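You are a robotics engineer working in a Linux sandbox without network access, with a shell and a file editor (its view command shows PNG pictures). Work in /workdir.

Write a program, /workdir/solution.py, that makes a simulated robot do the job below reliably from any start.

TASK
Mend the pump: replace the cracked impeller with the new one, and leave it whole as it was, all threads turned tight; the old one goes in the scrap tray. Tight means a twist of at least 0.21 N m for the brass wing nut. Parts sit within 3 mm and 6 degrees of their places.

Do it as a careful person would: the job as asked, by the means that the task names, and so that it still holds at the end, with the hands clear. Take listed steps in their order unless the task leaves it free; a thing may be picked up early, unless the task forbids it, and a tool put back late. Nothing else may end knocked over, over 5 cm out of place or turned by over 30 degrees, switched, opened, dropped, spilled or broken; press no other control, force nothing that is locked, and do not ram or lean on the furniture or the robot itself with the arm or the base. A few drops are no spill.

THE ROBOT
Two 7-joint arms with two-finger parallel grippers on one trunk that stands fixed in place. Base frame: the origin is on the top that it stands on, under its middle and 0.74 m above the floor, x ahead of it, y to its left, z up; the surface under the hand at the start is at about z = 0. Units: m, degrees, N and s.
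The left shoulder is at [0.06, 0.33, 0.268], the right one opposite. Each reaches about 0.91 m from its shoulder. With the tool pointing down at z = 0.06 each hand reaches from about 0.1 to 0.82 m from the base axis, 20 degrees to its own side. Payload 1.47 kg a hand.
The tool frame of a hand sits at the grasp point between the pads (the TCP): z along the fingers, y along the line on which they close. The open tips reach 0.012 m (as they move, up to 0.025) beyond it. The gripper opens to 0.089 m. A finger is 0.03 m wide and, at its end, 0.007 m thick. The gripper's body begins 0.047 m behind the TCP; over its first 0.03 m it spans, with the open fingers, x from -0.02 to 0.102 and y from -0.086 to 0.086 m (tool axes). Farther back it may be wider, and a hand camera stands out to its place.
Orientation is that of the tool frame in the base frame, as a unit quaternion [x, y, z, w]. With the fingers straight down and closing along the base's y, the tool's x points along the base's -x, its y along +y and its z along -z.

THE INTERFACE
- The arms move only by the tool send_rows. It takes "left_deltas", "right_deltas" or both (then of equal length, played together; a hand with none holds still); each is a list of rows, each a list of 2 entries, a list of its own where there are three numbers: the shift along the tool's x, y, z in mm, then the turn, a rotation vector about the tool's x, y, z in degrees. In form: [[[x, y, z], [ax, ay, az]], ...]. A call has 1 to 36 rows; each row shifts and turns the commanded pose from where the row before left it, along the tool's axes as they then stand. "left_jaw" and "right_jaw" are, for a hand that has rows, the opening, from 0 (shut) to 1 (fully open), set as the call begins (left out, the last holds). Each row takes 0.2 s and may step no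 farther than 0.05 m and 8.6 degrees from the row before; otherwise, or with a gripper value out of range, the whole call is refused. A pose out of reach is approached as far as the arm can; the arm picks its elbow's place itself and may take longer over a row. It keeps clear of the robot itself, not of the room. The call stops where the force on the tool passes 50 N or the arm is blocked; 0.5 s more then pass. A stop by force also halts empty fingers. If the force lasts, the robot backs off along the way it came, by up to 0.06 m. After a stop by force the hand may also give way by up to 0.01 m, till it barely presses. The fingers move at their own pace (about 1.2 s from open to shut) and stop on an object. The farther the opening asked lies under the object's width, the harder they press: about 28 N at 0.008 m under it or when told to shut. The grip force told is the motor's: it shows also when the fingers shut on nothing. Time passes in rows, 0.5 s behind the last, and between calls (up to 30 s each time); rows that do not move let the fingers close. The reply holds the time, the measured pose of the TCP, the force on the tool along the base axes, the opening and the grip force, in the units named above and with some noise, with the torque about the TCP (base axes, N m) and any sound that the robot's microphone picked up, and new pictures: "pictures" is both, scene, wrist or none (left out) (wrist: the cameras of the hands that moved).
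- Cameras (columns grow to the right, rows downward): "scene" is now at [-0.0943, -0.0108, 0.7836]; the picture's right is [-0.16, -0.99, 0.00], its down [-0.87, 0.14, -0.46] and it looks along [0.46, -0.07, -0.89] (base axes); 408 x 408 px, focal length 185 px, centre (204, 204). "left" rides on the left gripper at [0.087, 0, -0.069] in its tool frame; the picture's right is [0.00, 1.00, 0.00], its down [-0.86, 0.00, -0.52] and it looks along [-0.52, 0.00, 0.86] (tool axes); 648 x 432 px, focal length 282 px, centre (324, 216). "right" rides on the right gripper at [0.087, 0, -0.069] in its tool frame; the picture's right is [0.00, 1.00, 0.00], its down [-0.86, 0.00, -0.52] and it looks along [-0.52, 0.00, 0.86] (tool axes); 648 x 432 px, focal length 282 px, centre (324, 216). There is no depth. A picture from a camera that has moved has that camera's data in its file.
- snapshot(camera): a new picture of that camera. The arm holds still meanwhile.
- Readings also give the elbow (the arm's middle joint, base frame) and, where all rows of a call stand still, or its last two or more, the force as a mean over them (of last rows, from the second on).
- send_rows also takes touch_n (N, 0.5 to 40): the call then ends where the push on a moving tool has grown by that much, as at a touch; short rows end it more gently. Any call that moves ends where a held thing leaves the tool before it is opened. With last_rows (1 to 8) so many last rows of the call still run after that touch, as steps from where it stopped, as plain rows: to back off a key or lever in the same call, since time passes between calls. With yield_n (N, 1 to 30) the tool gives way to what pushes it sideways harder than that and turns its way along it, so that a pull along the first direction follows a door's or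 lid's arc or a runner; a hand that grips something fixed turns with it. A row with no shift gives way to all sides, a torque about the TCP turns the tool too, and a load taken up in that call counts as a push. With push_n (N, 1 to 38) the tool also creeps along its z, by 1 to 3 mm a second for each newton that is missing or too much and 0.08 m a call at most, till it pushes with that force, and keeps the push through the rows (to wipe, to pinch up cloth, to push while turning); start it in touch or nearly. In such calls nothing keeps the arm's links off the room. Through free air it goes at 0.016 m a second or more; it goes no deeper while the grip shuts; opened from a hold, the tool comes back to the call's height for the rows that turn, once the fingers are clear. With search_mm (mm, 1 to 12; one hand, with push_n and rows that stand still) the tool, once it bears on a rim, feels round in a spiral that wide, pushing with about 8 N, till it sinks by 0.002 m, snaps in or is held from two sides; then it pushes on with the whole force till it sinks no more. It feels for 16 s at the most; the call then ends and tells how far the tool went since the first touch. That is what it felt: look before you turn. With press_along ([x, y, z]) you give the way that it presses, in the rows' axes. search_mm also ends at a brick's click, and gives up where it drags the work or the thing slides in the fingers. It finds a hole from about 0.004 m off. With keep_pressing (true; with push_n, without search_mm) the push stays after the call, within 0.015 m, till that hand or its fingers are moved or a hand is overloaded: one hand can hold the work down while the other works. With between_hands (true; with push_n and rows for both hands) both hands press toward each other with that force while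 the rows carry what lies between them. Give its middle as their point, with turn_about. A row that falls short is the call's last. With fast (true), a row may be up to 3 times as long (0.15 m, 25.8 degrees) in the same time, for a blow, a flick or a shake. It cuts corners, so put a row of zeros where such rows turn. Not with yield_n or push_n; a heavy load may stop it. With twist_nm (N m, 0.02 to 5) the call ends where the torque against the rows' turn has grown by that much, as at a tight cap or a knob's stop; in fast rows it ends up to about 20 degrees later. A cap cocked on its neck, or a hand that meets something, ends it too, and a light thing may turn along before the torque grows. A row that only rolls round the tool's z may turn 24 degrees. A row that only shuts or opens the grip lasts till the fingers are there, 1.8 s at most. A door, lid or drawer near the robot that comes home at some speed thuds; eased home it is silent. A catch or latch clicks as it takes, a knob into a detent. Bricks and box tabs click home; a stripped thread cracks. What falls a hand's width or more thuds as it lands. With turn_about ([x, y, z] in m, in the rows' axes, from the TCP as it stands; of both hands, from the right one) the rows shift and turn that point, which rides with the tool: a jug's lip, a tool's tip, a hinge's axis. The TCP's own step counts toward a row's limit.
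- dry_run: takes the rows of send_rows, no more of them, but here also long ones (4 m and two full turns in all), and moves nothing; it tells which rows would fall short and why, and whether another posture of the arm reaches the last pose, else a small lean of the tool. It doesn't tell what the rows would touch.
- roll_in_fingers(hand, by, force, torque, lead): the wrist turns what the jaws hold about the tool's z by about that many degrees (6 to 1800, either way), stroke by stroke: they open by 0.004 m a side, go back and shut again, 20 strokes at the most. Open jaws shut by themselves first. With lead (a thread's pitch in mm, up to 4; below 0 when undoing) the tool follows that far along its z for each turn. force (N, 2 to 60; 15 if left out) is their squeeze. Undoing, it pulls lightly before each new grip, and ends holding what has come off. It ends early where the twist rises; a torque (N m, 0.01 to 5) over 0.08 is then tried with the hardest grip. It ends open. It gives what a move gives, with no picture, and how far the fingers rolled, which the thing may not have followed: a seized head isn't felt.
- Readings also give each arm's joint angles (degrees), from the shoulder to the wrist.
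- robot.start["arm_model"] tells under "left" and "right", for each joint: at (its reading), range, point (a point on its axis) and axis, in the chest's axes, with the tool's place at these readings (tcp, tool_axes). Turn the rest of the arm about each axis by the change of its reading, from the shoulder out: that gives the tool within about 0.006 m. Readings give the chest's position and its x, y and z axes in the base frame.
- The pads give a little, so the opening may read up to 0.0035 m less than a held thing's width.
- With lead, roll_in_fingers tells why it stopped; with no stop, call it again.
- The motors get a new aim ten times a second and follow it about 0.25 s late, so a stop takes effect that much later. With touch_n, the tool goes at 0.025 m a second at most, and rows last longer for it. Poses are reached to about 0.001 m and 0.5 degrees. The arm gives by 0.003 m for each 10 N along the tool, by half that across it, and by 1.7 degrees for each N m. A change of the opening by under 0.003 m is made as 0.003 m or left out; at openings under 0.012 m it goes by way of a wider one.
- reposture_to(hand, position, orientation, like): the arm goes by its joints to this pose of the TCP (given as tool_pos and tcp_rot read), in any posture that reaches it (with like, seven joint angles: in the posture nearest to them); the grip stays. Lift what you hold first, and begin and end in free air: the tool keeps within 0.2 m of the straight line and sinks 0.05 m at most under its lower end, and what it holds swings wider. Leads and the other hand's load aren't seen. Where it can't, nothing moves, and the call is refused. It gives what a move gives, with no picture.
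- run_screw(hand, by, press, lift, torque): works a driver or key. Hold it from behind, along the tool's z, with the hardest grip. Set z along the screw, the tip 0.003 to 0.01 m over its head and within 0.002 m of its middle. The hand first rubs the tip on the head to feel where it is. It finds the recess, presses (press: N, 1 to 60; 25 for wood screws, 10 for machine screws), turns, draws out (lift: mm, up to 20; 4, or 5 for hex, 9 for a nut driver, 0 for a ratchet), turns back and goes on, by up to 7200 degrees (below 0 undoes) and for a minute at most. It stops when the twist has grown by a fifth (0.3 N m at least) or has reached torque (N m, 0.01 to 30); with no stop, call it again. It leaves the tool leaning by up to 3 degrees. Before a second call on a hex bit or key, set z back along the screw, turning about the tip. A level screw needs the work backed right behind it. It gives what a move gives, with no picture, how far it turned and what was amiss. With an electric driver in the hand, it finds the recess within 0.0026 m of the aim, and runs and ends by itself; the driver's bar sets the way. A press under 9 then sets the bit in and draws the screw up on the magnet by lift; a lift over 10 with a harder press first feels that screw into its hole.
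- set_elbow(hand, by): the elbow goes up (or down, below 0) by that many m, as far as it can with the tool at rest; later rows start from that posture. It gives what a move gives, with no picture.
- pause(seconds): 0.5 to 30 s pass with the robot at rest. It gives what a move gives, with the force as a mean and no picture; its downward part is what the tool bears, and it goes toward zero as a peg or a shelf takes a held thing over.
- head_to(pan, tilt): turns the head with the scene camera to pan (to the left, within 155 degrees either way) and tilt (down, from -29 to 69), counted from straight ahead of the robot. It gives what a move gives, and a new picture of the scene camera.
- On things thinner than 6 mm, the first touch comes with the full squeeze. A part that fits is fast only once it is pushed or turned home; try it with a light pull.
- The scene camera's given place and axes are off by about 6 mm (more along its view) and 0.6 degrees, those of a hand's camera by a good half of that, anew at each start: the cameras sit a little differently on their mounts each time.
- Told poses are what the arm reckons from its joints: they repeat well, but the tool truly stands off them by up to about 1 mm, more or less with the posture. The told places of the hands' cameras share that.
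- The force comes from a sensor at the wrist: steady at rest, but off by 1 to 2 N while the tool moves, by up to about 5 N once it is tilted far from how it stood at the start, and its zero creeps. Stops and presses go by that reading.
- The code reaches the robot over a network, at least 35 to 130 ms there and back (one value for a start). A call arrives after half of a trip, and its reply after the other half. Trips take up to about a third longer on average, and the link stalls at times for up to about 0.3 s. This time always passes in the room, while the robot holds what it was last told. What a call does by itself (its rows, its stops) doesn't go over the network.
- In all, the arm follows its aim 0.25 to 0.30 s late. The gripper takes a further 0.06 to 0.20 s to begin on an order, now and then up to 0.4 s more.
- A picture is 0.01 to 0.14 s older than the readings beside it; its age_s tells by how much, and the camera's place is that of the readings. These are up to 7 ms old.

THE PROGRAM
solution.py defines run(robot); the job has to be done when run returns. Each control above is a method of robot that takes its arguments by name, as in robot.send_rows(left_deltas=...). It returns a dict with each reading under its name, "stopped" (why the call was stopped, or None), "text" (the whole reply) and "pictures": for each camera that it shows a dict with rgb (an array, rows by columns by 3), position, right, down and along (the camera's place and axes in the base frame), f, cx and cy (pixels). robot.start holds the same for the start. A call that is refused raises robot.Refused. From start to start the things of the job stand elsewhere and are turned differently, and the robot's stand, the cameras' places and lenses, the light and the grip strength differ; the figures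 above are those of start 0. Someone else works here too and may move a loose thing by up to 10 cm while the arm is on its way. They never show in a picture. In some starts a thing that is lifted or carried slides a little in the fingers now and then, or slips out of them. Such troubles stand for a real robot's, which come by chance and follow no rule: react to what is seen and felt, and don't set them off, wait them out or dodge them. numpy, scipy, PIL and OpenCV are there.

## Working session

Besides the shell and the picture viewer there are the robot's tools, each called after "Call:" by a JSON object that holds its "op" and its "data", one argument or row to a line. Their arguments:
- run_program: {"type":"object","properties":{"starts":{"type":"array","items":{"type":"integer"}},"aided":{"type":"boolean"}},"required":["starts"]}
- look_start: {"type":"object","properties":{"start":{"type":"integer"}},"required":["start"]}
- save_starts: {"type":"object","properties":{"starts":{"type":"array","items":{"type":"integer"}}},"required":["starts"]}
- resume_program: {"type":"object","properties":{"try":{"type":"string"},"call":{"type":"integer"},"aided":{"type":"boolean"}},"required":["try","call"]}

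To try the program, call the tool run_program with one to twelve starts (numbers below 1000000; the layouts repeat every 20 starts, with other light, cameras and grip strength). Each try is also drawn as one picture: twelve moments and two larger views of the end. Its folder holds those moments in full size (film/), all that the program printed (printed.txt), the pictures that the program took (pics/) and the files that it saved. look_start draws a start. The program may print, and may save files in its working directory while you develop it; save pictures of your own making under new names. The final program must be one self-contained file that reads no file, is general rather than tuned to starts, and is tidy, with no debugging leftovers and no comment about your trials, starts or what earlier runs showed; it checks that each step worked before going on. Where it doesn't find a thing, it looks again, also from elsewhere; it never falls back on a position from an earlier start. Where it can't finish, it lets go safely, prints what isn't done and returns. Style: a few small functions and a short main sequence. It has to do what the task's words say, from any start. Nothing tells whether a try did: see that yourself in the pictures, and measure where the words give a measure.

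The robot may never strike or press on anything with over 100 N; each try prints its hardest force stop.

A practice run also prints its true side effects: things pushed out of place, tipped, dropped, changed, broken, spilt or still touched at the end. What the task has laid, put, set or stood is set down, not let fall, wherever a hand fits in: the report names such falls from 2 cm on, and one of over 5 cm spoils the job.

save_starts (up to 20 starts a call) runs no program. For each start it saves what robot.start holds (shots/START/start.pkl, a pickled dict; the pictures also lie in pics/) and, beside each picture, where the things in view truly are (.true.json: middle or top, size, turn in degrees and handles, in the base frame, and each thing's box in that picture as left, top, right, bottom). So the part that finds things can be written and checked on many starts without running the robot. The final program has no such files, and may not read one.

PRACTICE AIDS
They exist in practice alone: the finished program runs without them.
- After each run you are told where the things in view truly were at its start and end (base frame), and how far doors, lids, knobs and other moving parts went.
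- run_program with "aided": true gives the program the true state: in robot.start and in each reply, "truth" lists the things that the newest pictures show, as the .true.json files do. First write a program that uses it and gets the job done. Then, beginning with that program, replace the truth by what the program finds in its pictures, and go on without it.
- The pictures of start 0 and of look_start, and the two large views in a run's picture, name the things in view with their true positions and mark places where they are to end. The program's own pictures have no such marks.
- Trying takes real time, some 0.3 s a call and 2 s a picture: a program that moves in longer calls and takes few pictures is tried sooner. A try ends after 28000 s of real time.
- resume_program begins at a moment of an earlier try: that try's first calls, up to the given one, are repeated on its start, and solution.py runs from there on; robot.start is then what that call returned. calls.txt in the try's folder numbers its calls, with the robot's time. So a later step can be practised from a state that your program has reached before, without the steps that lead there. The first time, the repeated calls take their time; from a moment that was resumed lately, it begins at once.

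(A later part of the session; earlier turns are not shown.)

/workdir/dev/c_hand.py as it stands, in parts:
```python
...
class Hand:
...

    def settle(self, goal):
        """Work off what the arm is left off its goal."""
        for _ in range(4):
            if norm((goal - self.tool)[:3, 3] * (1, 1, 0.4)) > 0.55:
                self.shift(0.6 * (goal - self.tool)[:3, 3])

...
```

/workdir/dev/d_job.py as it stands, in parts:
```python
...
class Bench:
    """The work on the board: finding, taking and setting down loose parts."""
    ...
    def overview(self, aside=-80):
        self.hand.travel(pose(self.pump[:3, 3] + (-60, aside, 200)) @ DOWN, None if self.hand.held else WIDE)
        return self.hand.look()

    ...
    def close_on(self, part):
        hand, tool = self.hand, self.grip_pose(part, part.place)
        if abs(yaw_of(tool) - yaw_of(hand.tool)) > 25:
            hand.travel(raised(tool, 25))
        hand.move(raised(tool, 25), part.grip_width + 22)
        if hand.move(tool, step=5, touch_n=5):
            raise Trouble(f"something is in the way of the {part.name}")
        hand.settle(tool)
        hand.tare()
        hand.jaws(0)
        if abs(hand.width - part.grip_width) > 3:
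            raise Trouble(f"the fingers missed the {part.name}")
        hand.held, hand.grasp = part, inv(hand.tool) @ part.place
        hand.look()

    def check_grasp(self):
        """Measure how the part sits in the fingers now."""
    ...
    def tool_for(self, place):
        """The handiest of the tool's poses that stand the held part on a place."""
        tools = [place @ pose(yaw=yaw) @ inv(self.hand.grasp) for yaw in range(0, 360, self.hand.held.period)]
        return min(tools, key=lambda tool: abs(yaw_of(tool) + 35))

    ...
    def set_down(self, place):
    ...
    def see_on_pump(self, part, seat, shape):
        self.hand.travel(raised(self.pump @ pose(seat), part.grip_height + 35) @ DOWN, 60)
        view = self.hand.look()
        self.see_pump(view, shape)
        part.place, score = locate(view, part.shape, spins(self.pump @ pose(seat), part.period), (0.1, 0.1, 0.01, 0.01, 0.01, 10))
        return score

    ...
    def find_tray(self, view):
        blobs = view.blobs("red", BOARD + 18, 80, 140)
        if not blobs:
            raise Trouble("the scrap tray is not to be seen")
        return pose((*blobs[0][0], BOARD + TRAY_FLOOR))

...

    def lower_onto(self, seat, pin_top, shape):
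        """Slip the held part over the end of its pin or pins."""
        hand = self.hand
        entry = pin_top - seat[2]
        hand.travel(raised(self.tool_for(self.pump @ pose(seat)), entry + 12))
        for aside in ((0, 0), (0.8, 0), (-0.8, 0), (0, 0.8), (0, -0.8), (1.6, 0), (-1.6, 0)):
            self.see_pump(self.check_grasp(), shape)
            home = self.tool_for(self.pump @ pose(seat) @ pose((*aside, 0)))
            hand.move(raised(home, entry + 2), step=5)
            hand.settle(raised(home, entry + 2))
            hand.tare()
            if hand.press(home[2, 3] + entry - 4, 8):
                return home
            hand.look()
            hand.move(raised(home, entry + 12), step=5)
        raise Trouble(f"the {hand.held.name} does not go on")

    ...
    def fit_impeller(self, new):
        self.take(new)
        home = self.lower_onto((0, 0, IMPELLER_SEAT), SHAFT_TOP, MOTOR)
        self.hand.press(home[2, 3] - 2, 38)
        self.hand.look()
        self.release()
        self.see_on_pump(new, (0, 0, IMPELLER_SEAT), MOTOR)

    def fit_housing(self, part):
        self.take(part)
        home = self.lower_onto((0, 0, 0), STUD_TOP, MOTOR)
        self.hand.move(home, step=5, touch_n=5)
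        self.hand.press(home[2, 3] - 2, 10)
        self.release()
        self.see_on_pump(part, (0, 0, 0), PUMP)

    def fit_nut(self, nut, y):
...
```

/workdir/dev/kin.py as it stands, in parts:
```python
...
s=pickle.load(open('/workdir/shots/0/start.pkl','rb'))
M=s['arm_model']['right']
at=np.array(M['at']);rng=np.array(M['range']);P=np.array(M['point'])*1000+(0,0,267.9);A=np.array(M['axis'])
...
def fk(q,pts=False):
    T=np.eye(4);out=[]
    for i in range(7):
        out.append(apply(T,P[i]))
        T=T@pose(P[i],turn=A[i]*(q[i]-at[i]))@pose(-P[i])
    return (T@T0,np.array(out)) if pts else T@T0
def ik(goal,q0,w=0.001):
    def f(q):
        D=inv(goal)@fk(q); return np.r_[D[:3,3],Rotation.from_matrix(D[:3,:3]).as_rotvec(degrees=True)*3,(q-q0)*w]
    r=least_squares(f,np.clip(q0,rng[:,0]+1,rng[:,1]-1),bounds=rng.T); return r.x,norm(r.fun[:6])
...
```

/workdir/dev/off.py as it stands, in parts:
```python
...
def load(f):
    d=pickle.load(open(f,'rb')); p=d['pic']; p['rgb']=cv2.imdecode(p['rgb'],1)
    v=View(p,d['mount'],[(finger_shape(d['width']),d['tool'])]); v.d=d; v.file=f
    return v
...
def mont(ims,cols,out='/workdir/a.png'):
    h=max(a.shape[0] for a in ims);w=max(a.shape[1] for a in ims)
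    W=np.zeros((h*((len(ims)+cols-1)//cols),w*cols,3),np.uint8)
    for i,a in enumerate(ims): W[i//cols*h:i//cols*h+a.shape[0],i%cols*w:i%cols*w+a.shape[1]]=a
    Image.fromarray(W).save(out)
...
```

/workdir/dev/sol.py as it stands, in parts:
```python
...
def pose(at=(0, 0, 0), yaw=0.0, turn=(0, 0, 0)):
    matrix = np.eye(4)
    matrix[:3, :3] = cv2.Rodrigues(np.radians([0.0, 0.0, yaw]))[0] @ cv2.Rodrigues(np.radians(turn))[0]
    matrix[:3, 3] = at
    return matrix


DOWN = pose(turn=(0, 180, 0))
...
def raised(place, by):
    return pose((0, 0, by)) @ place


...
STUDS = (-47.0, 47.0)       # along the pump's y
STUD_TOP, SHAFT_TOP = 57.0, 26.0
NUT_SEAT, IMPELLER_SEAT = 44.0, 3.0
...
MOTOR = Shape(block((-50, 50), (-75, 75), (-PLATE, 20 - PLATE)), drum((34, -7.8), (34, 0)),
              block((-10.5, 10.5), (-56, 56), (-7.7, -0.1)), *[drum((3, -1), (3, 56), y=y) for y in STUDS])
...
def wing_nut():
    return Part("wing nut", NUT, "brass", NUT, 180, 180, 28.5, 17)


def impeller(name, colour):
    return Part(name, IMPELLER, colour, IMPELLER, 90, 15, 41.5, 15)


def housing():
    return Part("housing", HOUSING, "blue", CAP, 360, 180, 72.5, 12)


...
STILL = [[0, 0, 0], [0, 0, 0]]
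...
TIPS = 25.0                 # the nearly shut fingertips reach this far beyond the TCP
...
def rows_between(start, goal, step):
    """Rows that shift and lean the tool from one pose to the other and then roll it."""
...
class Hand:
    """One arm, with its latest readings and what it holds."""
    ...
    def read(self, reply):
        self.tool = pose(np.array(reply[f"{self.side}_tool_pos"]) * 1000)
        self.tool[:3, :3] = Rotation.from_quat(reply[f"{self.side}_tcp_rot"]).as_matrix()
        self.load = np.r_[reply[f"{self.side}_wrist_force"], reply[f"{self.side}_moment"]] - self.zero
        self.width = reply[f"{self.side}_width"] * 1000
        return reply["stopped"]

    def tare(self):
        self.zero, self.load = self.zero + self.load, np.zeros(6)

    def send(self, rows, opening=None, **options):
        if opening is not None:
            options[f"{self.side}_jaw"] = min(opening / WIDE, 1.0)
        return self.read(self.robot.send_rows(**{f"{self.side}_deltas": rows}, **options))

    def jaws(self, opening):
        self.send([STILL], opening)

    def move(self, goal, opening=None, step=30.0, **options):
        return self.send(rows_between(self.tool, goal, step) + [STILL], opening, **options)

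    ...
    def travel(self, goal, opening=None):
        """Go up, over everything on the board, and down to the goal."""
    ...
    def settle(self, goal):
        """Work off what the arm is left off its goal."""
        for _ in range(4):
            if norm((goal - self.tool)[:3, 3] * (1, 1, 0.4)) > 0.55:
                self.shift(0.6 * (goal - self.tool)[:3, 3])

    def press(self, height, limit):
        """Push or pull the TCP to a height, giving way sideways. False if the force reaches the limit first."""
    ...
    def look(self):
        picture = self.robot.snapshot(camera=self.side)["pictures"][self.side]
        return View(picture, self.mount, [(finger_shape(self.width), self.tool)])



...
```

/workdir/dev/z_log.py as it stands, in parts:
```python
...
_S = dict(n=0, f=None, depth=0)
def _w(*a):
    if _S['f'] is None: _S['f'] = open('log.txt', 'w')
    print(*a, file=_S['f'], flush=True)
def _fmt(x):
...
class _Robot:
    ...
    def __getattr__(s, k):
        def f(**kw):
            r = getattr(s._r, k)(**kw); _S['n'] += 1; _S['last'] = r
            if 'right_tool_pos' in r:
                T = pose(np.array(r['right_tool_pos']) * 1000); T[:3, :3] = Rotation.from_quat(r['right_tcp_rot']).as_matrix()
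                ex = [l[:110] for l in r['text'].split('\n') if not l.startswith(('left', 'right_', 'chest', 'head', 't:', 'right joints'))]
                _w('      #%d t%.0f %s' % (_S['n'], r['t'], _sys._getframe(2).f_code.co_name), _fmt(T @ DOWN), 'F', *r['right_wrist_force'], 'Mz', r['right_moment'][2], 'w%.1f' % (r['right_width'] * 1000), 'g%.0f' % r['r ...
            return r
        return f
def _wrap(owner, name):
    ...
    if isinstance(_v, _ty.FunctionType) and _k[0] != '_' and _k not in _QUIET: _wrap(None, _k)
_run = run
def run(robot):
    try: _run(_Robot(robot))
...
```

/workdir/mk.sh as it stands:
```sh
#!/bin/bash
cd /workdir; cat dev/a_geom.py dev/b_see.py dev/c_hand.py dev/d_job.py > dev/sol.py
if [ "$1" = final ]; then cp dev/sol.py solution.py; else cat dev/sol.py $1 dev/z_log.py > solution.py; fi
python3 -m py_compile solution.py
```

View /workdir/a.png

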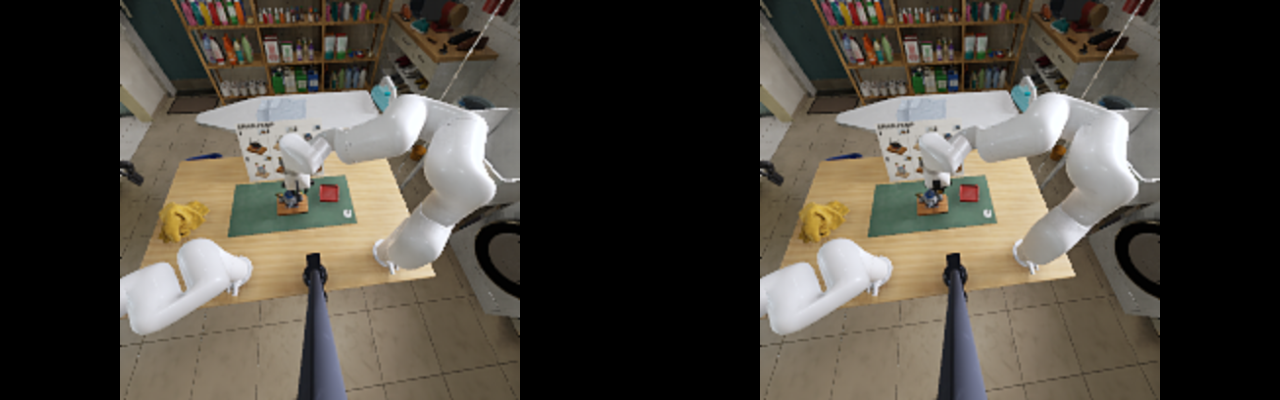

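```bash
cd /workdir && grep -n '> scrap_impeller' runs/011_start*/log.txt; python3 - <<'E'
p='/workdir/dev/z_log.py'; s=open(p).read()
old=s[s.index("            if 'right_tool_pos' in r:"):s.index("            return r\n")]
new='''            h = 'left' if 'left_deltas' in kw or kw.get('hand') == 'left' else 'right'
            if h + '_tool_pos' in r:
                T = pose(np.array(r[h + '_tool_pos']) * 1000); T[:3, :3] = Rotation.from_quat(r[h + '_tcp_rot']).as_matrix()
                ex = [l[:160] for l in r['text'].split('\\n') if not l.startswith(('left_', 'right_', 'chest', 'head', 't:', 'right joints', 'left joints'))]
                if h == 'right' and abs(r['left_wrist_force'][2]) > 7: ex = ['L', *r['left_wrist_force']] + ex
                _w('      #%d t%.0f %s' % (_S['n'], r['t'], 'L' * (h == 'left') + _sys._getframe(2).f_code.co_name), _fmt(T @ DOWN), 'F', *r[h + '_wrist_force'], 'Mz', r[h + '_moment'][2], 'w%.1f' % (r[h + '_width'] * 1000), 'g%.0f' % r[h + '_grasp_force'], 'e%.0f' % (r[h + '_elbow'][2] * 1000), 'q%.0f' % r[h + '_joint angles'][6], *ex)
            elif k == 'dry_run': _w('      dry', r['text'][:200])
'''
s=s.replace(old,new)
s=s.replace("_run = run\n","""def _resume(robot, folder, call):
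    import glob
    d = _pk.load(open([f for f in sorted(glob.glob('/workdir/runs/%s/v*.pkl' % folder)) if int(f[-8:-4]) <= call][-1], 'rb'))
    return d
_run = run
""")
open(p,'w').write(s)
E
cat > st.py <<'E'
import sys,pickle,glob,numpy as np
d=pickle.load(open([f for f in sorted(glob.glob('/workdir/runs/%s/v*.pkl' % sys.argv[1])) if int(f[-8:-4]) <= int(sys.argv[2])][-1],'rb'))
print('_PUMP=np.array(%s)\n_MOUNT=np.array(%s)'%(d['pump'].round(6).tolist(),d['mount'].round(6).tolist()))
E
python3 st.py 011_start21 228 > dev/x3.py; cat >> dev/x3.py <<'E'

def run(robot):
    hand, left = Hand(robot, "right"), Hand(robot, "left")
    hand.mount = _MOUNT
    bench = Bench(hand, _PUMP)
    hand.travel(pose(_PUMP[:3, 3] + (-40, -130, 170)) @ DOWN, 60)
    tool = _PUMP @ pose((0, 42, 0), -90, (0, -50, 0)) @ DOWN @ pose((-15, 0, -TIPS))
    left.move(pose(tool[:3, 3] + (0, 250, 250), -90) @ DOWN, 30)
    left.move(pose((0, 100, 150)) @ tool)
    left.move(raised(tool, 70))
    print(_S['last']['left_joint angles'])
    hand.look()
    if left.move(raised(tool, 4), step=5, touch_n=6): return
    left.settle(raised(tool, 4))
    left.tare()
    left.jaws(0)
    left.send([STILL] * 10, push_n=30, keep_pressing=True, press_along=(-left.tool[2, :3]).tolist())
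    print(_S['last']['left_joint angles'])
    hand.look()
    for yaw in (0, -180, -210, -235, -255):
        g = pose(_PUMP[:3, 3] + (0, 0, 44.5), yaw) @ DOWN
        a = pose(hand.tool[:3, 3], yaw) @ DOWN
        robot.dry_run(right_deltas=rows_between(hand.tool, a, 48) + rows_between(a, raised(g, 60), 48) + rows_between(raised(g, 60), g, 20))
    hand.move(a)
    hand.look()
    hand.move(raised(g, 60), step=5, touch_n=6)
    hand.look()
E
./mk.sh dev/x3.py
```

```text
runs/011_start20/log.txt:286:> scrap_impeller #237 . cracked impeller
runs/011_start21/log.txt:276:> scrap_impeller #227 . cracked impeller
runs/011_start22/log.txt:267:> scrap_impeller #218 . cracked impeller
runs/011_start23/log.txt:287:> scrap_impeller #238 . cracked impeller
runs/011_start26/log.txt:278:> scrap_impeller #229 . cracked impeller
runs/011_start39/log.txt:269:> scrap_impeller #220 . cracked impeller
```

Call:
{"op": "resume_program", "data": {
  "try": "011_start21",
  "call": 227,
  "aided": true
}}

```text
start 21: the program ran to its end; ended at 412 s after 14 calls; force stops 0; side effects: none; picture: runs/012_start21/film.png
truly, at the start (base frame, m): new impeller middle [0.27, -0.192, 0.023], turned 105.0 degrees; pump housing middle [0.345, 0.08, 0.106], turned -90.0 degrees; brass wing nut middle [0.345, 0.127, 0.129], turned -90.0 degrees; brass wing nut middle [0.345, 0.033, 0.129], turned -90.0 degrees; scrap tray top [0.393, -0.114, 0.013], turned 171.0 degrees; scrap tray middle [0.393, -0.114, 0.02], turned 171.0 degrees; pump motor middle [0.345, 0.08, 0.071], turned -90.0 degrees; green work board middle [0.365, 0.08, 0.005], turned -90.0 degrees; drain pump leaflet middle [0.627, 0.101, 0.133], turned -90.0 degrees
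truly, at the end (base frame, m): new impeller middle [0.27, -0.192, 0.023], turned 105.0 degrees; pump housing middle [0.273, 0.189, 0.04], turned -90.0 degrees; brass wing nut middle [0.281, -0.068, 0.02], turned -14.0 degrees; brass wing nut middle [0.305, 0.241, 0.02], turned -16.0 degrees; cracked impeller middle [0.344, 0.08, 0.092], turned -90.0 degrees; scrap tray top [0.393, -0.114, 0.013], turned 171.0 degrees; pump motor middle [0.344, 0.08, 0.071], turned -90.0 degrees; green work board middle [0.365, 0.08, 0.005], turned -90.0 degrees; scrap tray middle [0.393, -0.114, 0.02], turned 171.0 degrees; drain pump leaflet middle [0.627, 0.101, 0.133], turned -90.0 degrees; yellow t-shirt middle [0.324, 0.614, 0.032], its own corners (two of the hem, then the upper outer ends) [[0.235, 0.606, 0.002], [0.309, 0.619, 0.001], [0.368, 0.516, 0.001], [0.265, 0.69, 0.001]], the middle of its top edge [0.411, 0.591, 0.002], 22% lying open
[130.0, -115.6, -18.8, 126.7, -54.6, 141.4, -175.2]
           ~~~~~~~~~~~~^^
Refused: row 1 steps farther than a row can; nothing moved
```

```bash
cd /workdir; d=$(ls -d runs/* | tail -1); cut -c7-260 $d/log.txt; cat > lk.py <<'E'
import sys; sys.path.insert(0,'/workdir/dev')
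from off import *
sc=float(sys.argv[2])
mont([cv2.resize(load(f).rgb.astype(np.uint8),None,fx=sc,fy=sc,interpolation=cv2.INTER_AREA) for f in sys.argv[3:]],int(sys.argv[1]))
E
python3 lk.py 2 0.9 $d/v*.pkl
```

```text
#1 t398 move <273.4 189.0 176.6 y-0.2 t0.5> F 0.2 -0.1 -0.1 Mz -0.01 w34.1 g0 e514 q-98
#2 t401 move <305.2 -49.1 244.9 y0.3 t0.3> F -0.1 -0.2 0.1 Mz 0.0 w60.0 g0 e555 q-143
#3 t404 Lmove <345.9 382.3 352.3 y-79.7 t0.2> F -0.1 -0.1 0.0 Mz -0.01 w30.0 g0 e265 q-176 left hand out of reach, approached as far as the arm can: row 11 (row 11: the arm would meet the robot's body; short by 0.0 m and 10.0 degrees)
#4 t405 Lmove <344.1 322.8 313.9 y-80.3 t19.3> F 0.4 0.4 0.1 Mz -0.02 w30.0 g0 e186 q-175 left hand out of reach, approached as far as the arm can: row 3 (row 3: joint 2, 7 at its end (1 is at the shoulder); short by 0.007 m and 2.0 degrees)
#5 t406 Lmove <344.0 321.0 313.8 y-80.3 t19.3> F 0.6 0.3 -0.1 Mz -0.05 w30.0 g0 e186 q-175 left hand out of reach, approached as far as the arm can: row 1 (row 1: joint 2, 7 at its end (1 is at the shoulder); short by 0.028 m and 4.0 degrees)
OK v0006 new impeller [270, -192, 23] y105 t0; pump housing [273, 189, 40] y-90 t0; brass wing nut [281, -68, 20] y-14 t0; brass wing nut [305, 241, 20] y-16 t0; cracked impeller [344, 80, 92] y-90 t0; scrap tray [393, -114, 20] y171 t0
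#7 t407 Lmove <344.0 319.4 314.0 y-80.3 t19.8> F 0.4 0.1 -0.1 Mz -0.04 w30.0 g0 e185 q-175 left hand out of reach, approached as far as the arm can: row 1 (row 1: joint 2, 7 at its end (1 is at the shoulder); short by 0.011 m and 1.0 degrees)
ack (most recent call last):
 "solution.py", line 822, in run
y: _run(_Robot(robot))
   ~~~~^^^^^^^^^^^^^^^
 "solution.py", line 738, in run
ft.settle(raised(tool, 4))
~~~~~~~~~^^^^^^^^^^^^^^^^^
 "solution.py", line 352, in settle
lf.shift(0.6 * (goal - self.tool)[:3, 3])
~~~~~~~~^^^^^^^^^^^^^^^^^^^^^^^^^^^^^^^^^
 "solution.py", line 335, in shift
turn self.send([[(np.array(by) @ self.tool[:3, :3]).tolist(), [0, 0, 0]], STILL, STILL])
     ~~~~~~~~~^^^^^^^^^^^^^^^^^^^^^^^^^^^^^^^^^^^^^^^^^^^^^^^^^^^^^^^^^^^^^^^^^^^^^^^^^^
 "solution.py", line 325, in send
turn self.read(self.robot.send_rows(**{f"{self.side}_deltas": rows}, **options))
               ~~~~~~~~~~~~~~~~~~~~^^^^^^^^^^^^^^^^^^^^^^^^^^^^^^^^^^^^^^^^^^^^
 "solution.py", line 774, in f
= getattr(s._r, k)(**kw); _S['n'] += 1; _S['last'] = r
turn self._answer()
     ~~~~~~~~~~~~^^
ise Refused(got["refused"])
d: row 1 steps farther than a row can; nothing moved

OK v0008 
#9 t409 jaws <305.3 -49.3 244.8 y0.3 t0.3> F -0.3 -0.4 -0.2 Mz 0.0 w40.1 g0 e555 q-143
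view #9 . -80
#10 t410 move <285.0 0.6 275.3 y-0.2 t0.4> F 0.0 -0.1 -0.2 Mz -0.01 w88.8 g0 e559 q-134
OK v0011 
view #11 . 60
#12 t412 move <285.3 140.5 275.0 y-0.2 t0.0> F 0.1 -0.2 0.1 Mz -0.01 w88.8 g0 e547 q-108
OK v0013 
```

View /workdir/a.png

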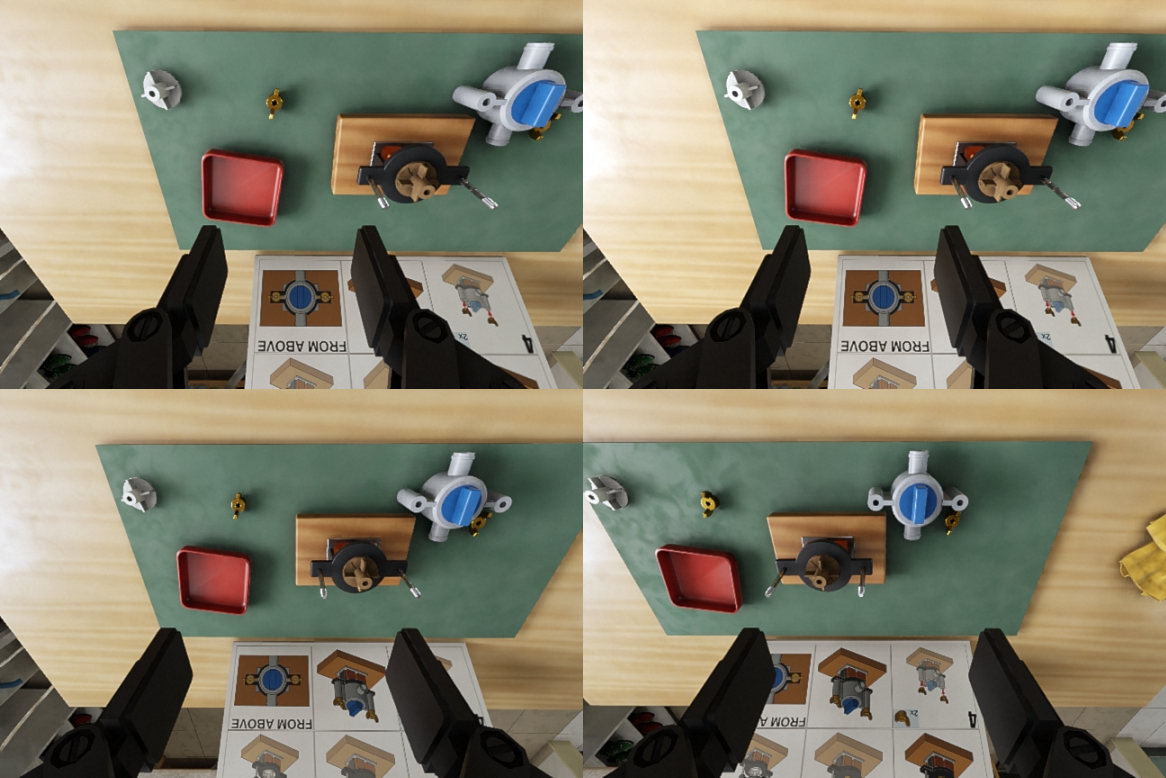

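```bash
cd /workdir && sed -i "s/M=s\['arm_model'\]\['right'\]/M=s['arm_model'][os.environ.get('SIDE','right')]/" dev/kin.py && cat > /tmp/a.py <<'E'
import sys; sys.path.insert(0,'/workdir/dev')
from kin import *
print(rng.tolist())
q0=np.array([0,-25,0,115,0,88,90.])
for name,g in [('park',pose((330,520,380),-90)@DOWN),('park2',pose((380,450,380),-90)@DOWN),('park3',pose((380,420,330),-90,(0,-50,0))@DOWN)]+[((x,y,d),pose((0,d,d))@pose((x,y,75))@pose((0,42,0),-90,(0,-50,0))@DOWN@pose((-15,0,-25))) for x,y in ((295,-20),(295,180),(345,-20),(345,180)) for d in (0,120)]:
    q,e=ik(g,q0); p=fk(q,1)[1]; print(name,q.round(),round(e,2),p[3].round(),p[4].round())
import glob
for i in range(0,20,3):
    s=pickle.load(open('/workdir/shots/%d/start.pkl'%i,'rb')); print(s['left_tool_pos'],s['left_joint angles'],s['chest position'])
E
SIDE=left python3 /tmp/a.py
```

```text
[[-175.0, 175.0], [-116.0, 118.0], [-175.0, 175.0], [-3.0, 181.0], [-175.0, 175.0], [-95.0, 178.0], [-175.0, 175.0]]
park [ -8. -30. -19. 118. -10.  91.  65.] 0.0 [-44. 334. 547.] [261. 488. 627.]
park2 [ -5. -26. -12. 116.  -5.  89.  75.] 0.0 [-23. 334. 554.] [307. 430. 627.]
park3 [-14.  -9. -27. 117.  34. 104.  49.] 0.0 [ 55. 353. 565.] [322. 577. 527.]
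(295, -20, 0) [ 15. -11.  23. 161. 100.  41.  40.] 0.0 [ 47. 312. 565.] [246. 183. 306.]
(295, -20, 120) [ 10. -45.  -6. 166.  52.  65.  70.] 0.0 [-107.  366.  512.] [224. 324. 401.]
(295, 180, 0) [  0. -20. -15. 168.  52.  59.  37.] 0.0 [  9. 344. 561.] [249. 382. 308.]
(295, 180, 120) [ -6. -29. -33. 150.  25.  86.  49.] 0.0 [-48. 347. 545.] [237. 509. 419.]
(345, -20, 0) [ 15.  -3.  16. 153.  93.  41.  41.] 0.0 [ 91. 306. 563.] [295. 184. 305.]
(345, -20, 120) [  9. -31.  -5. 157.  55.  63.  64.] 0.0 [-44. 351. 546.] [277. 319. 407.]
(345, 180, 0) [ -2.  -9.  -9. 159.  58.  60.  35.] 0.0 [ 65. 339. 565.] [301. 381. 309.]
(345, 180, 120) [ -8. -18. -27. 143.  33.  85.  46.] 0.0 [ 10. 347. 561.] [290. 507. 421.]
[0.3406, 0.1932, 0.3371] [67.9, -38.7, -28.9, 127.7, -17.7, 87.6, -134.6] [0.0, 0.0, 0.2679]
[0.4042, 0.2251, 0.3128] [36.8, -24.4, -16.2, 125.6, -6.8, 78.0, -156.6] [-0.0003, 0.0001, 0.2679]
[0.3531, 0.1684, 0.3869] [63.8, -29.8, -24.3, 115.5, -12.1, 92.2, -138.1] [0.0, -0.0001, 0.2681]
[0.3754, 0.2705, 0.3209] [79.3, -51.4, -43.9, 127.6, -32.9, 93.8, -134.0] [0.0, -0.0001, 0.2679]
[0.3415, 0.1936, 0.3739] [56.7, -34.2, -20.9, 121.2, -11.5, 91.2, -141.0] [0.0001, 0.0, 0.2681]
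[0.3872, 0.2547, 0.2888] [69.3, -41.0, -42.1, 131.8, -26.3, 82.0, -141.0] [0.0001, 0.0001, 0.268]
[0.3183, 0.0358, 0.3869] [44.2, -15.7, 3.7, 107.1, 1.0, 88.6, -132.3] [-0.0, -0.0, 0.268]
```

```bash
cd /workdir && python3 - <<'E'
p='/workdir/dev/c_hand.py'; s=open(p).read()
s=s.replace('''    def settle(self, goal):''','''    def reposture(self, goal, joints):
        """Go to the goal with the arm's joints near the given angles."""
        self.move(raised(self.tool, goal[2, 3] - self.tool[2, 3]))
        self.read(self.robot.reposture_to(hand=self.side, position=(goal[:3, 3] / 1000).tolist(), like=joints,
                                          orientation=Rotation.from_matrix(goal[:3, :3]).as_quat().tolist()))

    def settle(self, goal):''')
open(p,'w').write(s)
p='/workdir/dev/x3.py'; s=open(p).read()
s=s.replace("left.move(pose(tool[:3, 3] + (0, 250, 250), -90) @ DOWN, 30)","left.reposture(pose((370, 500, 380), -90) @ DOWN, [-5, -26, -12, 116, -5, 89, 75])")
s=s.replace("left.move(pose((0, 100, 150)) @ tool)","left.move(pose((0, 100, 150)) @ tool, 30)")
open(p,'w').write(s)
E
./mk.sh dev/x3.py
```

```text
(no output)
```

Call:
{"op": "resume_program", "data": {
  "try": "011_start21",
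  "call": 227,
  "aided": true
}}

```text
start 21: the program ran to its end; ended at 434 s after 23 calls; force stops 1, the hardest at 50 N; side effects: pump motor is still touched; picture: runs/013_start21/film.png
truly, at the start (base frame, m): new impeller middle [0.27, -0.192, 0.023], turned 105.0 degrees; pump housing middle [0.345, 0.08, 0.106], turned -90.0 degrees; brass wing nut middle [0.345, 0.127, 0.129], turned -90.0 degrees; brass wing nut middle [0.345, 0.033, 0.129], turned -90.0 degrees; scrap tray top [0.393, -0.114, 0.013], turned 171.0 degrees; scrap tray middle [0.393, -0.114, 0.02], turned 171.0 degrees; pump motor middle [0.345, 0.08, 0.071], turned -90.0 degrees; green work board middle [0.365, 0.08, 0.005], turned -90.0 degrees; drain pump leaflet middle [0.627, 0.101, 0.133], turned -90.0 degrees
truly, at the end (base frame, m): pump housing middle [0.273, 0.189, 0.04], turned -90.0 degrees; brass wing nut middle [0.305, 0.241, 0.02], turned -16.0 degrees; cracked impeller middle [0.344, 0.08, 0.092], turned -90.0 degrees; pump motor middle [0.344, 0.08, 0.071], turned -90.0 degrees; green work board middle [0.365, 0.08, 0.005], turned -90.0 degrees; scrap tray middle [0.393, -0.114, 0.02], turned 171.0 degrees; drain pump leaflet middle [0.627, 0.101, 0.133], turned -90.0 degrees
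[18.3, -23.5, -8.5, 159.7, 62.3, 54.0, 56.3]
[20.4, -9.3, -9.7, 159.6, 75.0, 50.2, 38.8]
```

```bash
cd /workdir; d=$(ls -d runs/* | tail -1); grep -v LOOK $d/log.txt | cut -c7-260 | head -30; python3 lk.py 2 0.9 $d/v*.pkl
```

```text
#1 t398 move <273.4 189.0 176.6 y-0.2 t0.5> F 0.2 -0.1 -0.1 Mz -0.01 w34.1 g0 e514 q-98
#2 t401 move <305.2 -49.1 244.9 y0.3 t0.3> F -0.1 -0.2 0.1 Mz 0.0 w60.0 g0 e555 q-143
#3 t402 Lmove <299.3 559.4 380.5 y-0.0 t0.3> F -0.1 0.0 -0.3 Mz -0.02 w88.8 g0 e404 q-168
#4 t408 Lrun <369.7 500.3 379.5 y-89.9 t0.1> F -0.1 0.1 0.0 Mz -0.01 w88.8 g0 e556 q69
#5 t411 Lmove <345.0 231.0 253.5 y-89.9 t50.0> F 1.5 0.3 0.0 Mz -0.18 w30.0 g0 e540 q64
#6 t412 Lmove <343.8 132.1 172.3 y-90.3 t50.1> F 1.3 0.3 0.0 Mz -0.18 w30.0 g0 e557 q56
#8 t416 Lmove <345.5 131.9 106.9 y-90.3 t50.1> F 1.3 0.0 0.2 Mz -0.17 w30.0 g0 e566 q40
#9 t418 Lshift <345.6 131.9 107.0 y-90.3 t50.1> F 1.3 0.0 0.3 Mz -0.17 w30.0 g0 e566 q40
#10 t419 Lshift <345.6 131.9 107.0 y-90.3 t50.1> F 1.3 0.1 0.3 Mz -0.17 w30.0 g0 e566 q40
#11 t420 Lshift <344.6 132.0 106.0 y-90.3 t50.1> F 1.3 0.1 0.1 Mz -0.16 w30.0 g0 e566 q40
#12 t422 Ljaws <344.4 131.9 106.0 y-89.9 t50.0> F 1.1 -0.1 0.1 Mz -0.17 w5.5 g28 e566 q40
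#13 t423 Lrun <344.4 132.0 103.7 y-90.2 t50.7> F 1.2 -0.1 0.1 Mz -0.16 w5.5 g27 e566 q39 stops so far: 1, the hardest at 50 N stopped in row 4 (left hand): the force on the tool passed its limit at 50 N (the readings are from after the stop); the command
dry every row is in reach
dry every row is in reach
dry every row is in reach
dry every row is in reach
dry every row is in reach
#20 t427 move <305.4 -49.0 244.8 y-254.9 t0.1> F 0.0 -0.3 0.1 Mz 0.0 w60.0 g0 e441 q81 stops so far: 1, the hardest at 50 N
#22 t434 move <344.4 80.4 180.5 y-254.7 t0.1> F 0.2 -0.3 0.2 Mz 0.0 w60.0 g0 e428 q91 stops so far: 1, the hardest at 50 N
```

View /workdir/a.png

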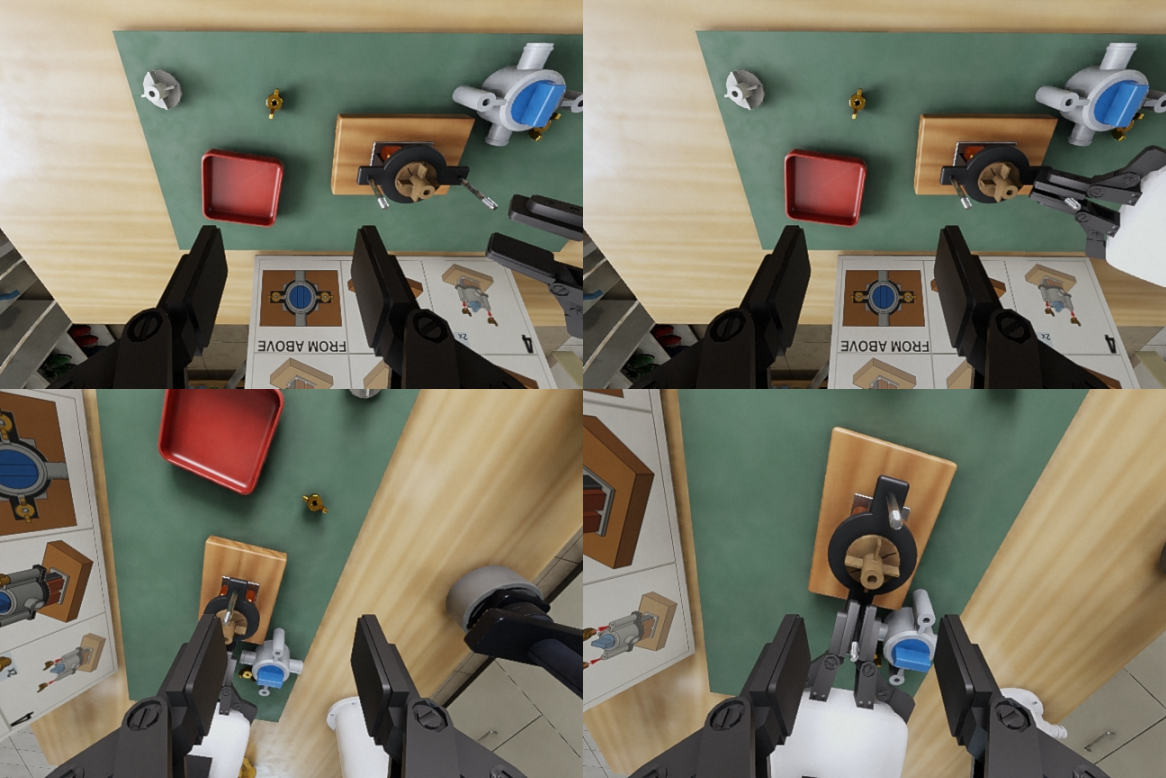

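```bash
cd /workdir && python3 st.py 011_start21 228 > dev/x3.py; cat >> dev/x3.py <<'E'

def run(robot):
    hand, left = Hand(robot, "right"), Hand(robot, "left")
    hand.mount = _MOUNT
    bench = Bench(hand, _PUMP)
    old = impeller("cracked impeller", "brown")
    tray = bench.find_tray(bench.overview())
    tool = _PUMP @ pose((0, 42, 0), -90, (0, -50, 0)) @ DOWN @ pose((-15, 0, -TIPS))
    park = pose((370, 500, 380), -90) @ DOWN
    left.reposture(park, [-5, -26, -12, 116, -5, 89, 75])
    left.move(pose((0, 100, 150)) @ tool, 30)
    left.move(raised(tool, 70))
    if left.move(raised(tool, 2), step=5, touch_n=6): return
    left.settle(raised(tool, 2))
    left.tare()
    left.jaws(0)
    left.press(tool[2, 3] - 5, 30)
    bench.see_on_pump(old, (0, 0, IMPELLER_SEAT), MOTOR)
    bench.close_on(old)
    robot.dry_run(right_deltas=[[[0, 3, 0], [0, 0, 0]]] * 20)
    hand.press(hand.tool[2, 3] + SHAFT_TOP, 44)
    if hand.load[2] < -3: return
    hand.travel(raised(bench.tool_for(tray), 140))
    bench.set_down(bench.find_tray(bench.check_grasp()))
    left.move(left.tool)
    left.jaws(30)
    left.move(raised(tool, 70))
    left.move(pose((0, 100, 150)) @ tool)
    left.move(park)
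    bench.fit_impeller(impeller("new impeller", "white"))
    nuts, cover = [wing_nut(), wing_nut()], housing()
    bench.fit_housing(cover)
    for nut, y in zip(nuts, STUDS):
        bench.fit_nut(nut, y)
E
python3 - <<'E'
p='/workdir/dev/d_job.py'; s=open(p).read()
s=s.replace("def lower_onto(self, seat, pin_top, shape):","def lower_onto(self, seat, pin_top, shape, force=8):")
s=s.replace("hand.press(home[2, 3] + entry - 4, 8)","hand.press(home[2, 3] + entry - 4, force)")
s=s.replace("(0, 0, IMPELLER_SEAT), SHAFT_TOP, MOTOR)","(0, 0, IMPELLER_SEAT), SHAFT_TOP, MOTOR, 40)").replace("home[2, 3] - 2, 38","home[2, 3] - 2, 42")
open(p,'w').write(s)
E
./mk.sh dev/x3.py
```

```text
(no output)
```

Call:
{"op": "resume_program", "data": {
  "try": "011_start21",
  "call": 227,
  "aided": true
}}

```text
start 21: the program ran to its end; ended at 439 s after 27 calls; force stops 0; side effects: pump motor is still touched; picture: runs/014_start21/film.png
truly, at the start (base frame, m): new impeller middle [0.27, -0.192, 0.023], turned 105.0 degrees; pump housing middle [0.345, 0.08, 0.106], turned -90.0 degrees; brass wing nut middle [0.345, 0.127, 0.129], turned -90.0 degrees; brass wing nut middle [0.345, 0.033, 0.129], turned -90.0 degrees; scrap tray top [0.393, -0.114, 0.013], turned 171.0 degrees; scrap tray middle [0.393, -0.114, 0.02], turned 171.0 degrees; pump motor middle [0.345, 0.08, 0.071], turned -90.0 degrees; green work board middle [0.365, 0.08, 0.005], turned -90.0 degrees; drain pump leaflet middle [0.627, 0.101, 0.133], turned -90.0 degrees
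truly, at the end (base frame, m): new impeller middle [0.27, -0.192, 0.023], turned 105.0 degrees; pump housing middle [0.273, 0.189, 0.04], turned -90.0 degrees; brass wing nut middle [0.282, -0.068, 0.02], turned -14.0 degrees; brass wing nut middle [0.305, 0.24, 0.02], turned -16.0 degrees; cracked impeller middle [0.345, 0.08, 0.092], turned -90.0 degrees; scrap tray top [0.393, -0.114, 0.013], turned 171.0 degrees; pump motor middle [0.345, 0.08, 0.071], turned -90.0 degrees; green work board middle [0.365, 0.08, 0.005], turned -90.0 degrees; scrap tray middle [0.393, -0.114, 0.02], turned 171.0 degrees; drain pump leaflet middle [0.627, 0.101, 0.133], turned -90.0 degrees
           ~~^^^^^^^^^
  File "solution.py", line 537, in close_on
    raise Trouble(f"something is in the way of the {part.name}")
<run_path>.Trouble: something is in the way of the cracked impeller
```

```bash
cd /workdir; d=$(ls -d runs/* | tail -1); grep -v '^ *> \(check\|see_pump\|overv\)' $d/log.txt | sed 's/^ *//; s/ e[0-9]* q-*[0-9]*//; s/ t[0-9]* / /' | cut -c1-150 | head -120
```

```text
#1 move <273.4 189.0 176.6 y-0.2 t0.5> F 0.2 -0.1 -0.1 Mz -0.01 w34.1 g0
#2 move <285.6 0.9 275.3 y-0.0 t0.4> F 0.2 -0.4 0.2 Mz -0.01 w88.8 g0
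LOOK v0003 new impeller [270, -192, 23] y105 t0; pump housing [273, 189, 40] y-90 t0; brass wing nut [281, -68, 20] y-14 t0; brass wing nut [305, 241,
> find_tray #3 . .
= find_tray <390.8 -112.2 13.0 y0.0 t0.0>
#4 Lmove <299.1 560.2 380.1 y-0.0 t0.3> F -0.1 -0.1 -0.2 Mz -0.02 w88.8 g0
#5 Lrun <370.2 499.8 380.0 y-90.0 t0.0> F -0.1 -0.1 -0.1 Mz -0.01 w88.8 g0
#6 Lmove <344.6 232.3 252.2 y-90.2 t50.1> F 1.5 0.2 0.0 Mz -0.18 w30.5 g0
#7 Lmove <345.1 131.8 172.7 y-90.0 t50.1> F 1.1 0.4 0.1 Mz -0.16 w30.5 g0
#8 Lmove <345.1 131.7 105.2 y-90.0 t49.6> F 1.3 0.1 0.1 Mz -0.18 w30.5 g0
#9 Ljaws <344.2 131.6 105.0 y-90.0 t49.6> F -1.1 -0.1 0.5 Mz -0.19 w5.5 g27
#10 Lshift <344.2 131.6 105.0 y-90.2 t49.6> F -2.1 0.4 5.8 Mz -0.21 w5.5 g27
#11 Lshift <344.3 131.6 105.0 y-90.2 t49.6> F -4.5 1.0 11.8 Mz -0.2 w5.5 g27
#12 Lshift <344.3 131.7 104.9 y-90.2 t49.8> F -5.9 1.4 19.3 Mz -0.22 w5.5 g27
#13 Lshift <344.4 131.7 104.9 y-90.2 t49.9> F -5.8 1.4 23.7 Mz -0.24 w5.5 g27
#14 Lshift <344.5 131.8 104.8 y-90.3 t50.2> F -7.8 -0.2 28.8 Mz -0.24 w5.5 g28
#15 Lshift <344.5 131.8 104.6 y-90.3 t50.3> F -6.9 1.6 30.4 Mz -0.22 w5.5 g27
> see_on_pump #15 . cracked impeller (0, 0, 3.00) .
#16 move <344.2 80.2 176.8 y-0.0 t0.5> F 0.0 -0.4 -0.1 Mz 0.01 w60.0 g0 L -6.5 1.4 29.8
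#17 move <344.4 79.7 154.5 y-0.0 t0.4> F 0.3 0.2 0.5 Mz -0.01 w60.0 g0 L -6.3 1.4 29.7
LOOK v0018 brass wing nut [282, -68, 20] y-14 t0; brass wing nut [305, 240, 20] y-16 t0; cracked impeller [345, 80, 92] y-90 t0
= locate ['MOTOR'] 1 <344.9 80.3 75.0 y-0.1 t0.0> -> (<345.7 80.6 75.0 y-0.1 t0.0>, 0.55)
= locate ['IMPELLER'] 6 <345.7 80.6 78.0 y-45.1 t0.0> -> (<345.7 80.5 78.0 y-0.3 t0.0>, 0.74)
= see_on_pump 0.74
> close_on #18 . cracked impeller
#19 move <346.2 80.9 144.2 y-0.5 t0.5> F -0.2 -0.4 0.1 Mz 0.0 w36.7 g0 L -6.1 1.2 29.6
#20 move <346.5 81.3 123.1 y-0.5 t0.1> F -0.3 -1.9 1.0 Mz 0.02 w36.7 g0 stopped in row 6 (right hand): the force on the tool changed by as much as was
!! close_on Trouble('something is in the way of the cracked impeller')
Traceback (most recent call last):
File "solution.py", line 835, in run
try: _run(_Robot(robot))
~~~~^^^^^^^^^^^^^^^
File "solution.py", line 749, in run
bench.close_on(old)
~~~~~~~~~~~~~~^^^^^
File "solution.py", line 802, in g
try: r = fn(*a, **k)
~~^^^^^^^^^
File "solution.py", line 537, in close_on
raise Trouble(f"something is in the way of the {part.name}")
<run_path>.Trouble: something is in the way of the cracked impeller

LOOK v0021 
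#22 jaws <346.6 81.1 123.2 y-0.5 t0.1> F 0.5 -2.1 0.4 Mz 0.0 w39.6 g0
#23 move <345.9 81.8 176.9 y-0.5 t0.1> F 0.1 -0.2 -0.1 Mz -0.01 w39.6 g0
#24 move <285.4 0.3 274.4 y0.1 t0.2> F 0.5 -0.4 0.2 Mz 0.0 w88.8 g0
LOOK v0025 
#26 move <286.7 141.0 274.9 y0.0 t0.2> F 0.2 -0.1 0.2 Mz 0.0 w88.8 g0
LOOK v0027 
```

```bash
cd /workdir && sed -i 's/pose((0, 42, 0), -90/pose((0, 50, 0), -90/' dev/x3.py && python3 - <<'E'
p='/workdir/dev/d_job.py'; s=open(p).read()
s=s.replace("hand.move(raised(tool, 25), part.grip_width + 22)","hand.move(raised(tool, 25), part.grip_width + 14)")
open(p,'w').write(s)
E
./mk.sh dev/x3.py; cat > lg.sh <<'E'
#!/bin/bash
# lg.sh run startpattern nth lines
awk -v p="$2" -v n="${3:-1}" -v m="${4:-30}" '$0~p{c++} c>=n && k++<m' runs/$1*/log.txt | grep -v '^ *> \(check\|see_pump\|overv\|release\)' | sed 's/^ *//; s/ e[0-9]* q-*[0-9]*//; s/ t[0-9]* / /; s/stopped in row \([0-9]*\) (right hand): the \([a-z]*\).*/STOP\1 \2/; s/brass wing //g' | cut -c1-${5:-130}
E
chmod +x lg.sh
```

```text
(no output)
```

Call:
{"op": "resume_program", "data": {
  "try": "011_start21",
  "call": 227,
  "aided": true
}}

```text
start 21: the program ran to its end; ended at 899 s after 321 calls; force stops 0; side effects: none; picture: runs/015_start21/film.png
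truly, at the start (base frame, m): new impeller middle [0.27, -0.192, 0.023], turned 105.0 degrees; pump housing middle [0.345, 0.08, 0.106], turned -90.0 degrees; brass wing nut middle [0.345, 0.127, 0.129], turned -90.0 degrees; brass wing nut middle [0.345, 0.033, 0.129], turned -90.0 degrees; scrap tray top [0.393, -0.114, 0.013], turned 171.0 degrees; scrap tray middle [0.393, -0.114, 0.02], turned 171.0 degrees; pump motor middle [0.345, 0.08, 0.071], turned -90.0 degrees; green work board middle [0.365, 0.08, 0.005], turned -90.0 degrees; drain pump leaflet middle [0.627, 0.101, 0.133], turned -90.0 degrees
truly, at the end (base frame, m): pump housing middle [0.347, 0.081, 0.106], turned -90.0 degrees; brass wing nut middle [0.346, 0.128, 0.129], turned -20.0 degrees; brass wing nut middle [0.346, 0.034, 0.129], turned -26.0 degrees; cracked impeller middle [0.394, -0.113, 0.027], turned -89.0 degrees; scrap tray top [0.394, -0.114, 0.013], turned 171.0 degrees; pump motor middle [0.346, 0.081, 0.071], turned -90.0 degrees; green work board middle [0.366, 0.08, 0.005], turned -90.0 degrees; drain pump leaflet middle [0.627, 0.101, 0.133], turned -90.0 degrees; scrap tray middle [0.394, -0.114, 0.02], turned 171.0 degrees; yellow t-shirt middle [0.324, 0.614, 0.032], its own corners (two of the hem, then the upper outer ends) [[0.235, 0.606, 0.002], [0.309, 0.619, 0.001], [0.368, 0.516, 0.001], [0.265, 0.69, 0.001]], the middle of its top edge [0.411, 0.591, 0.002], 22% lying open
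```

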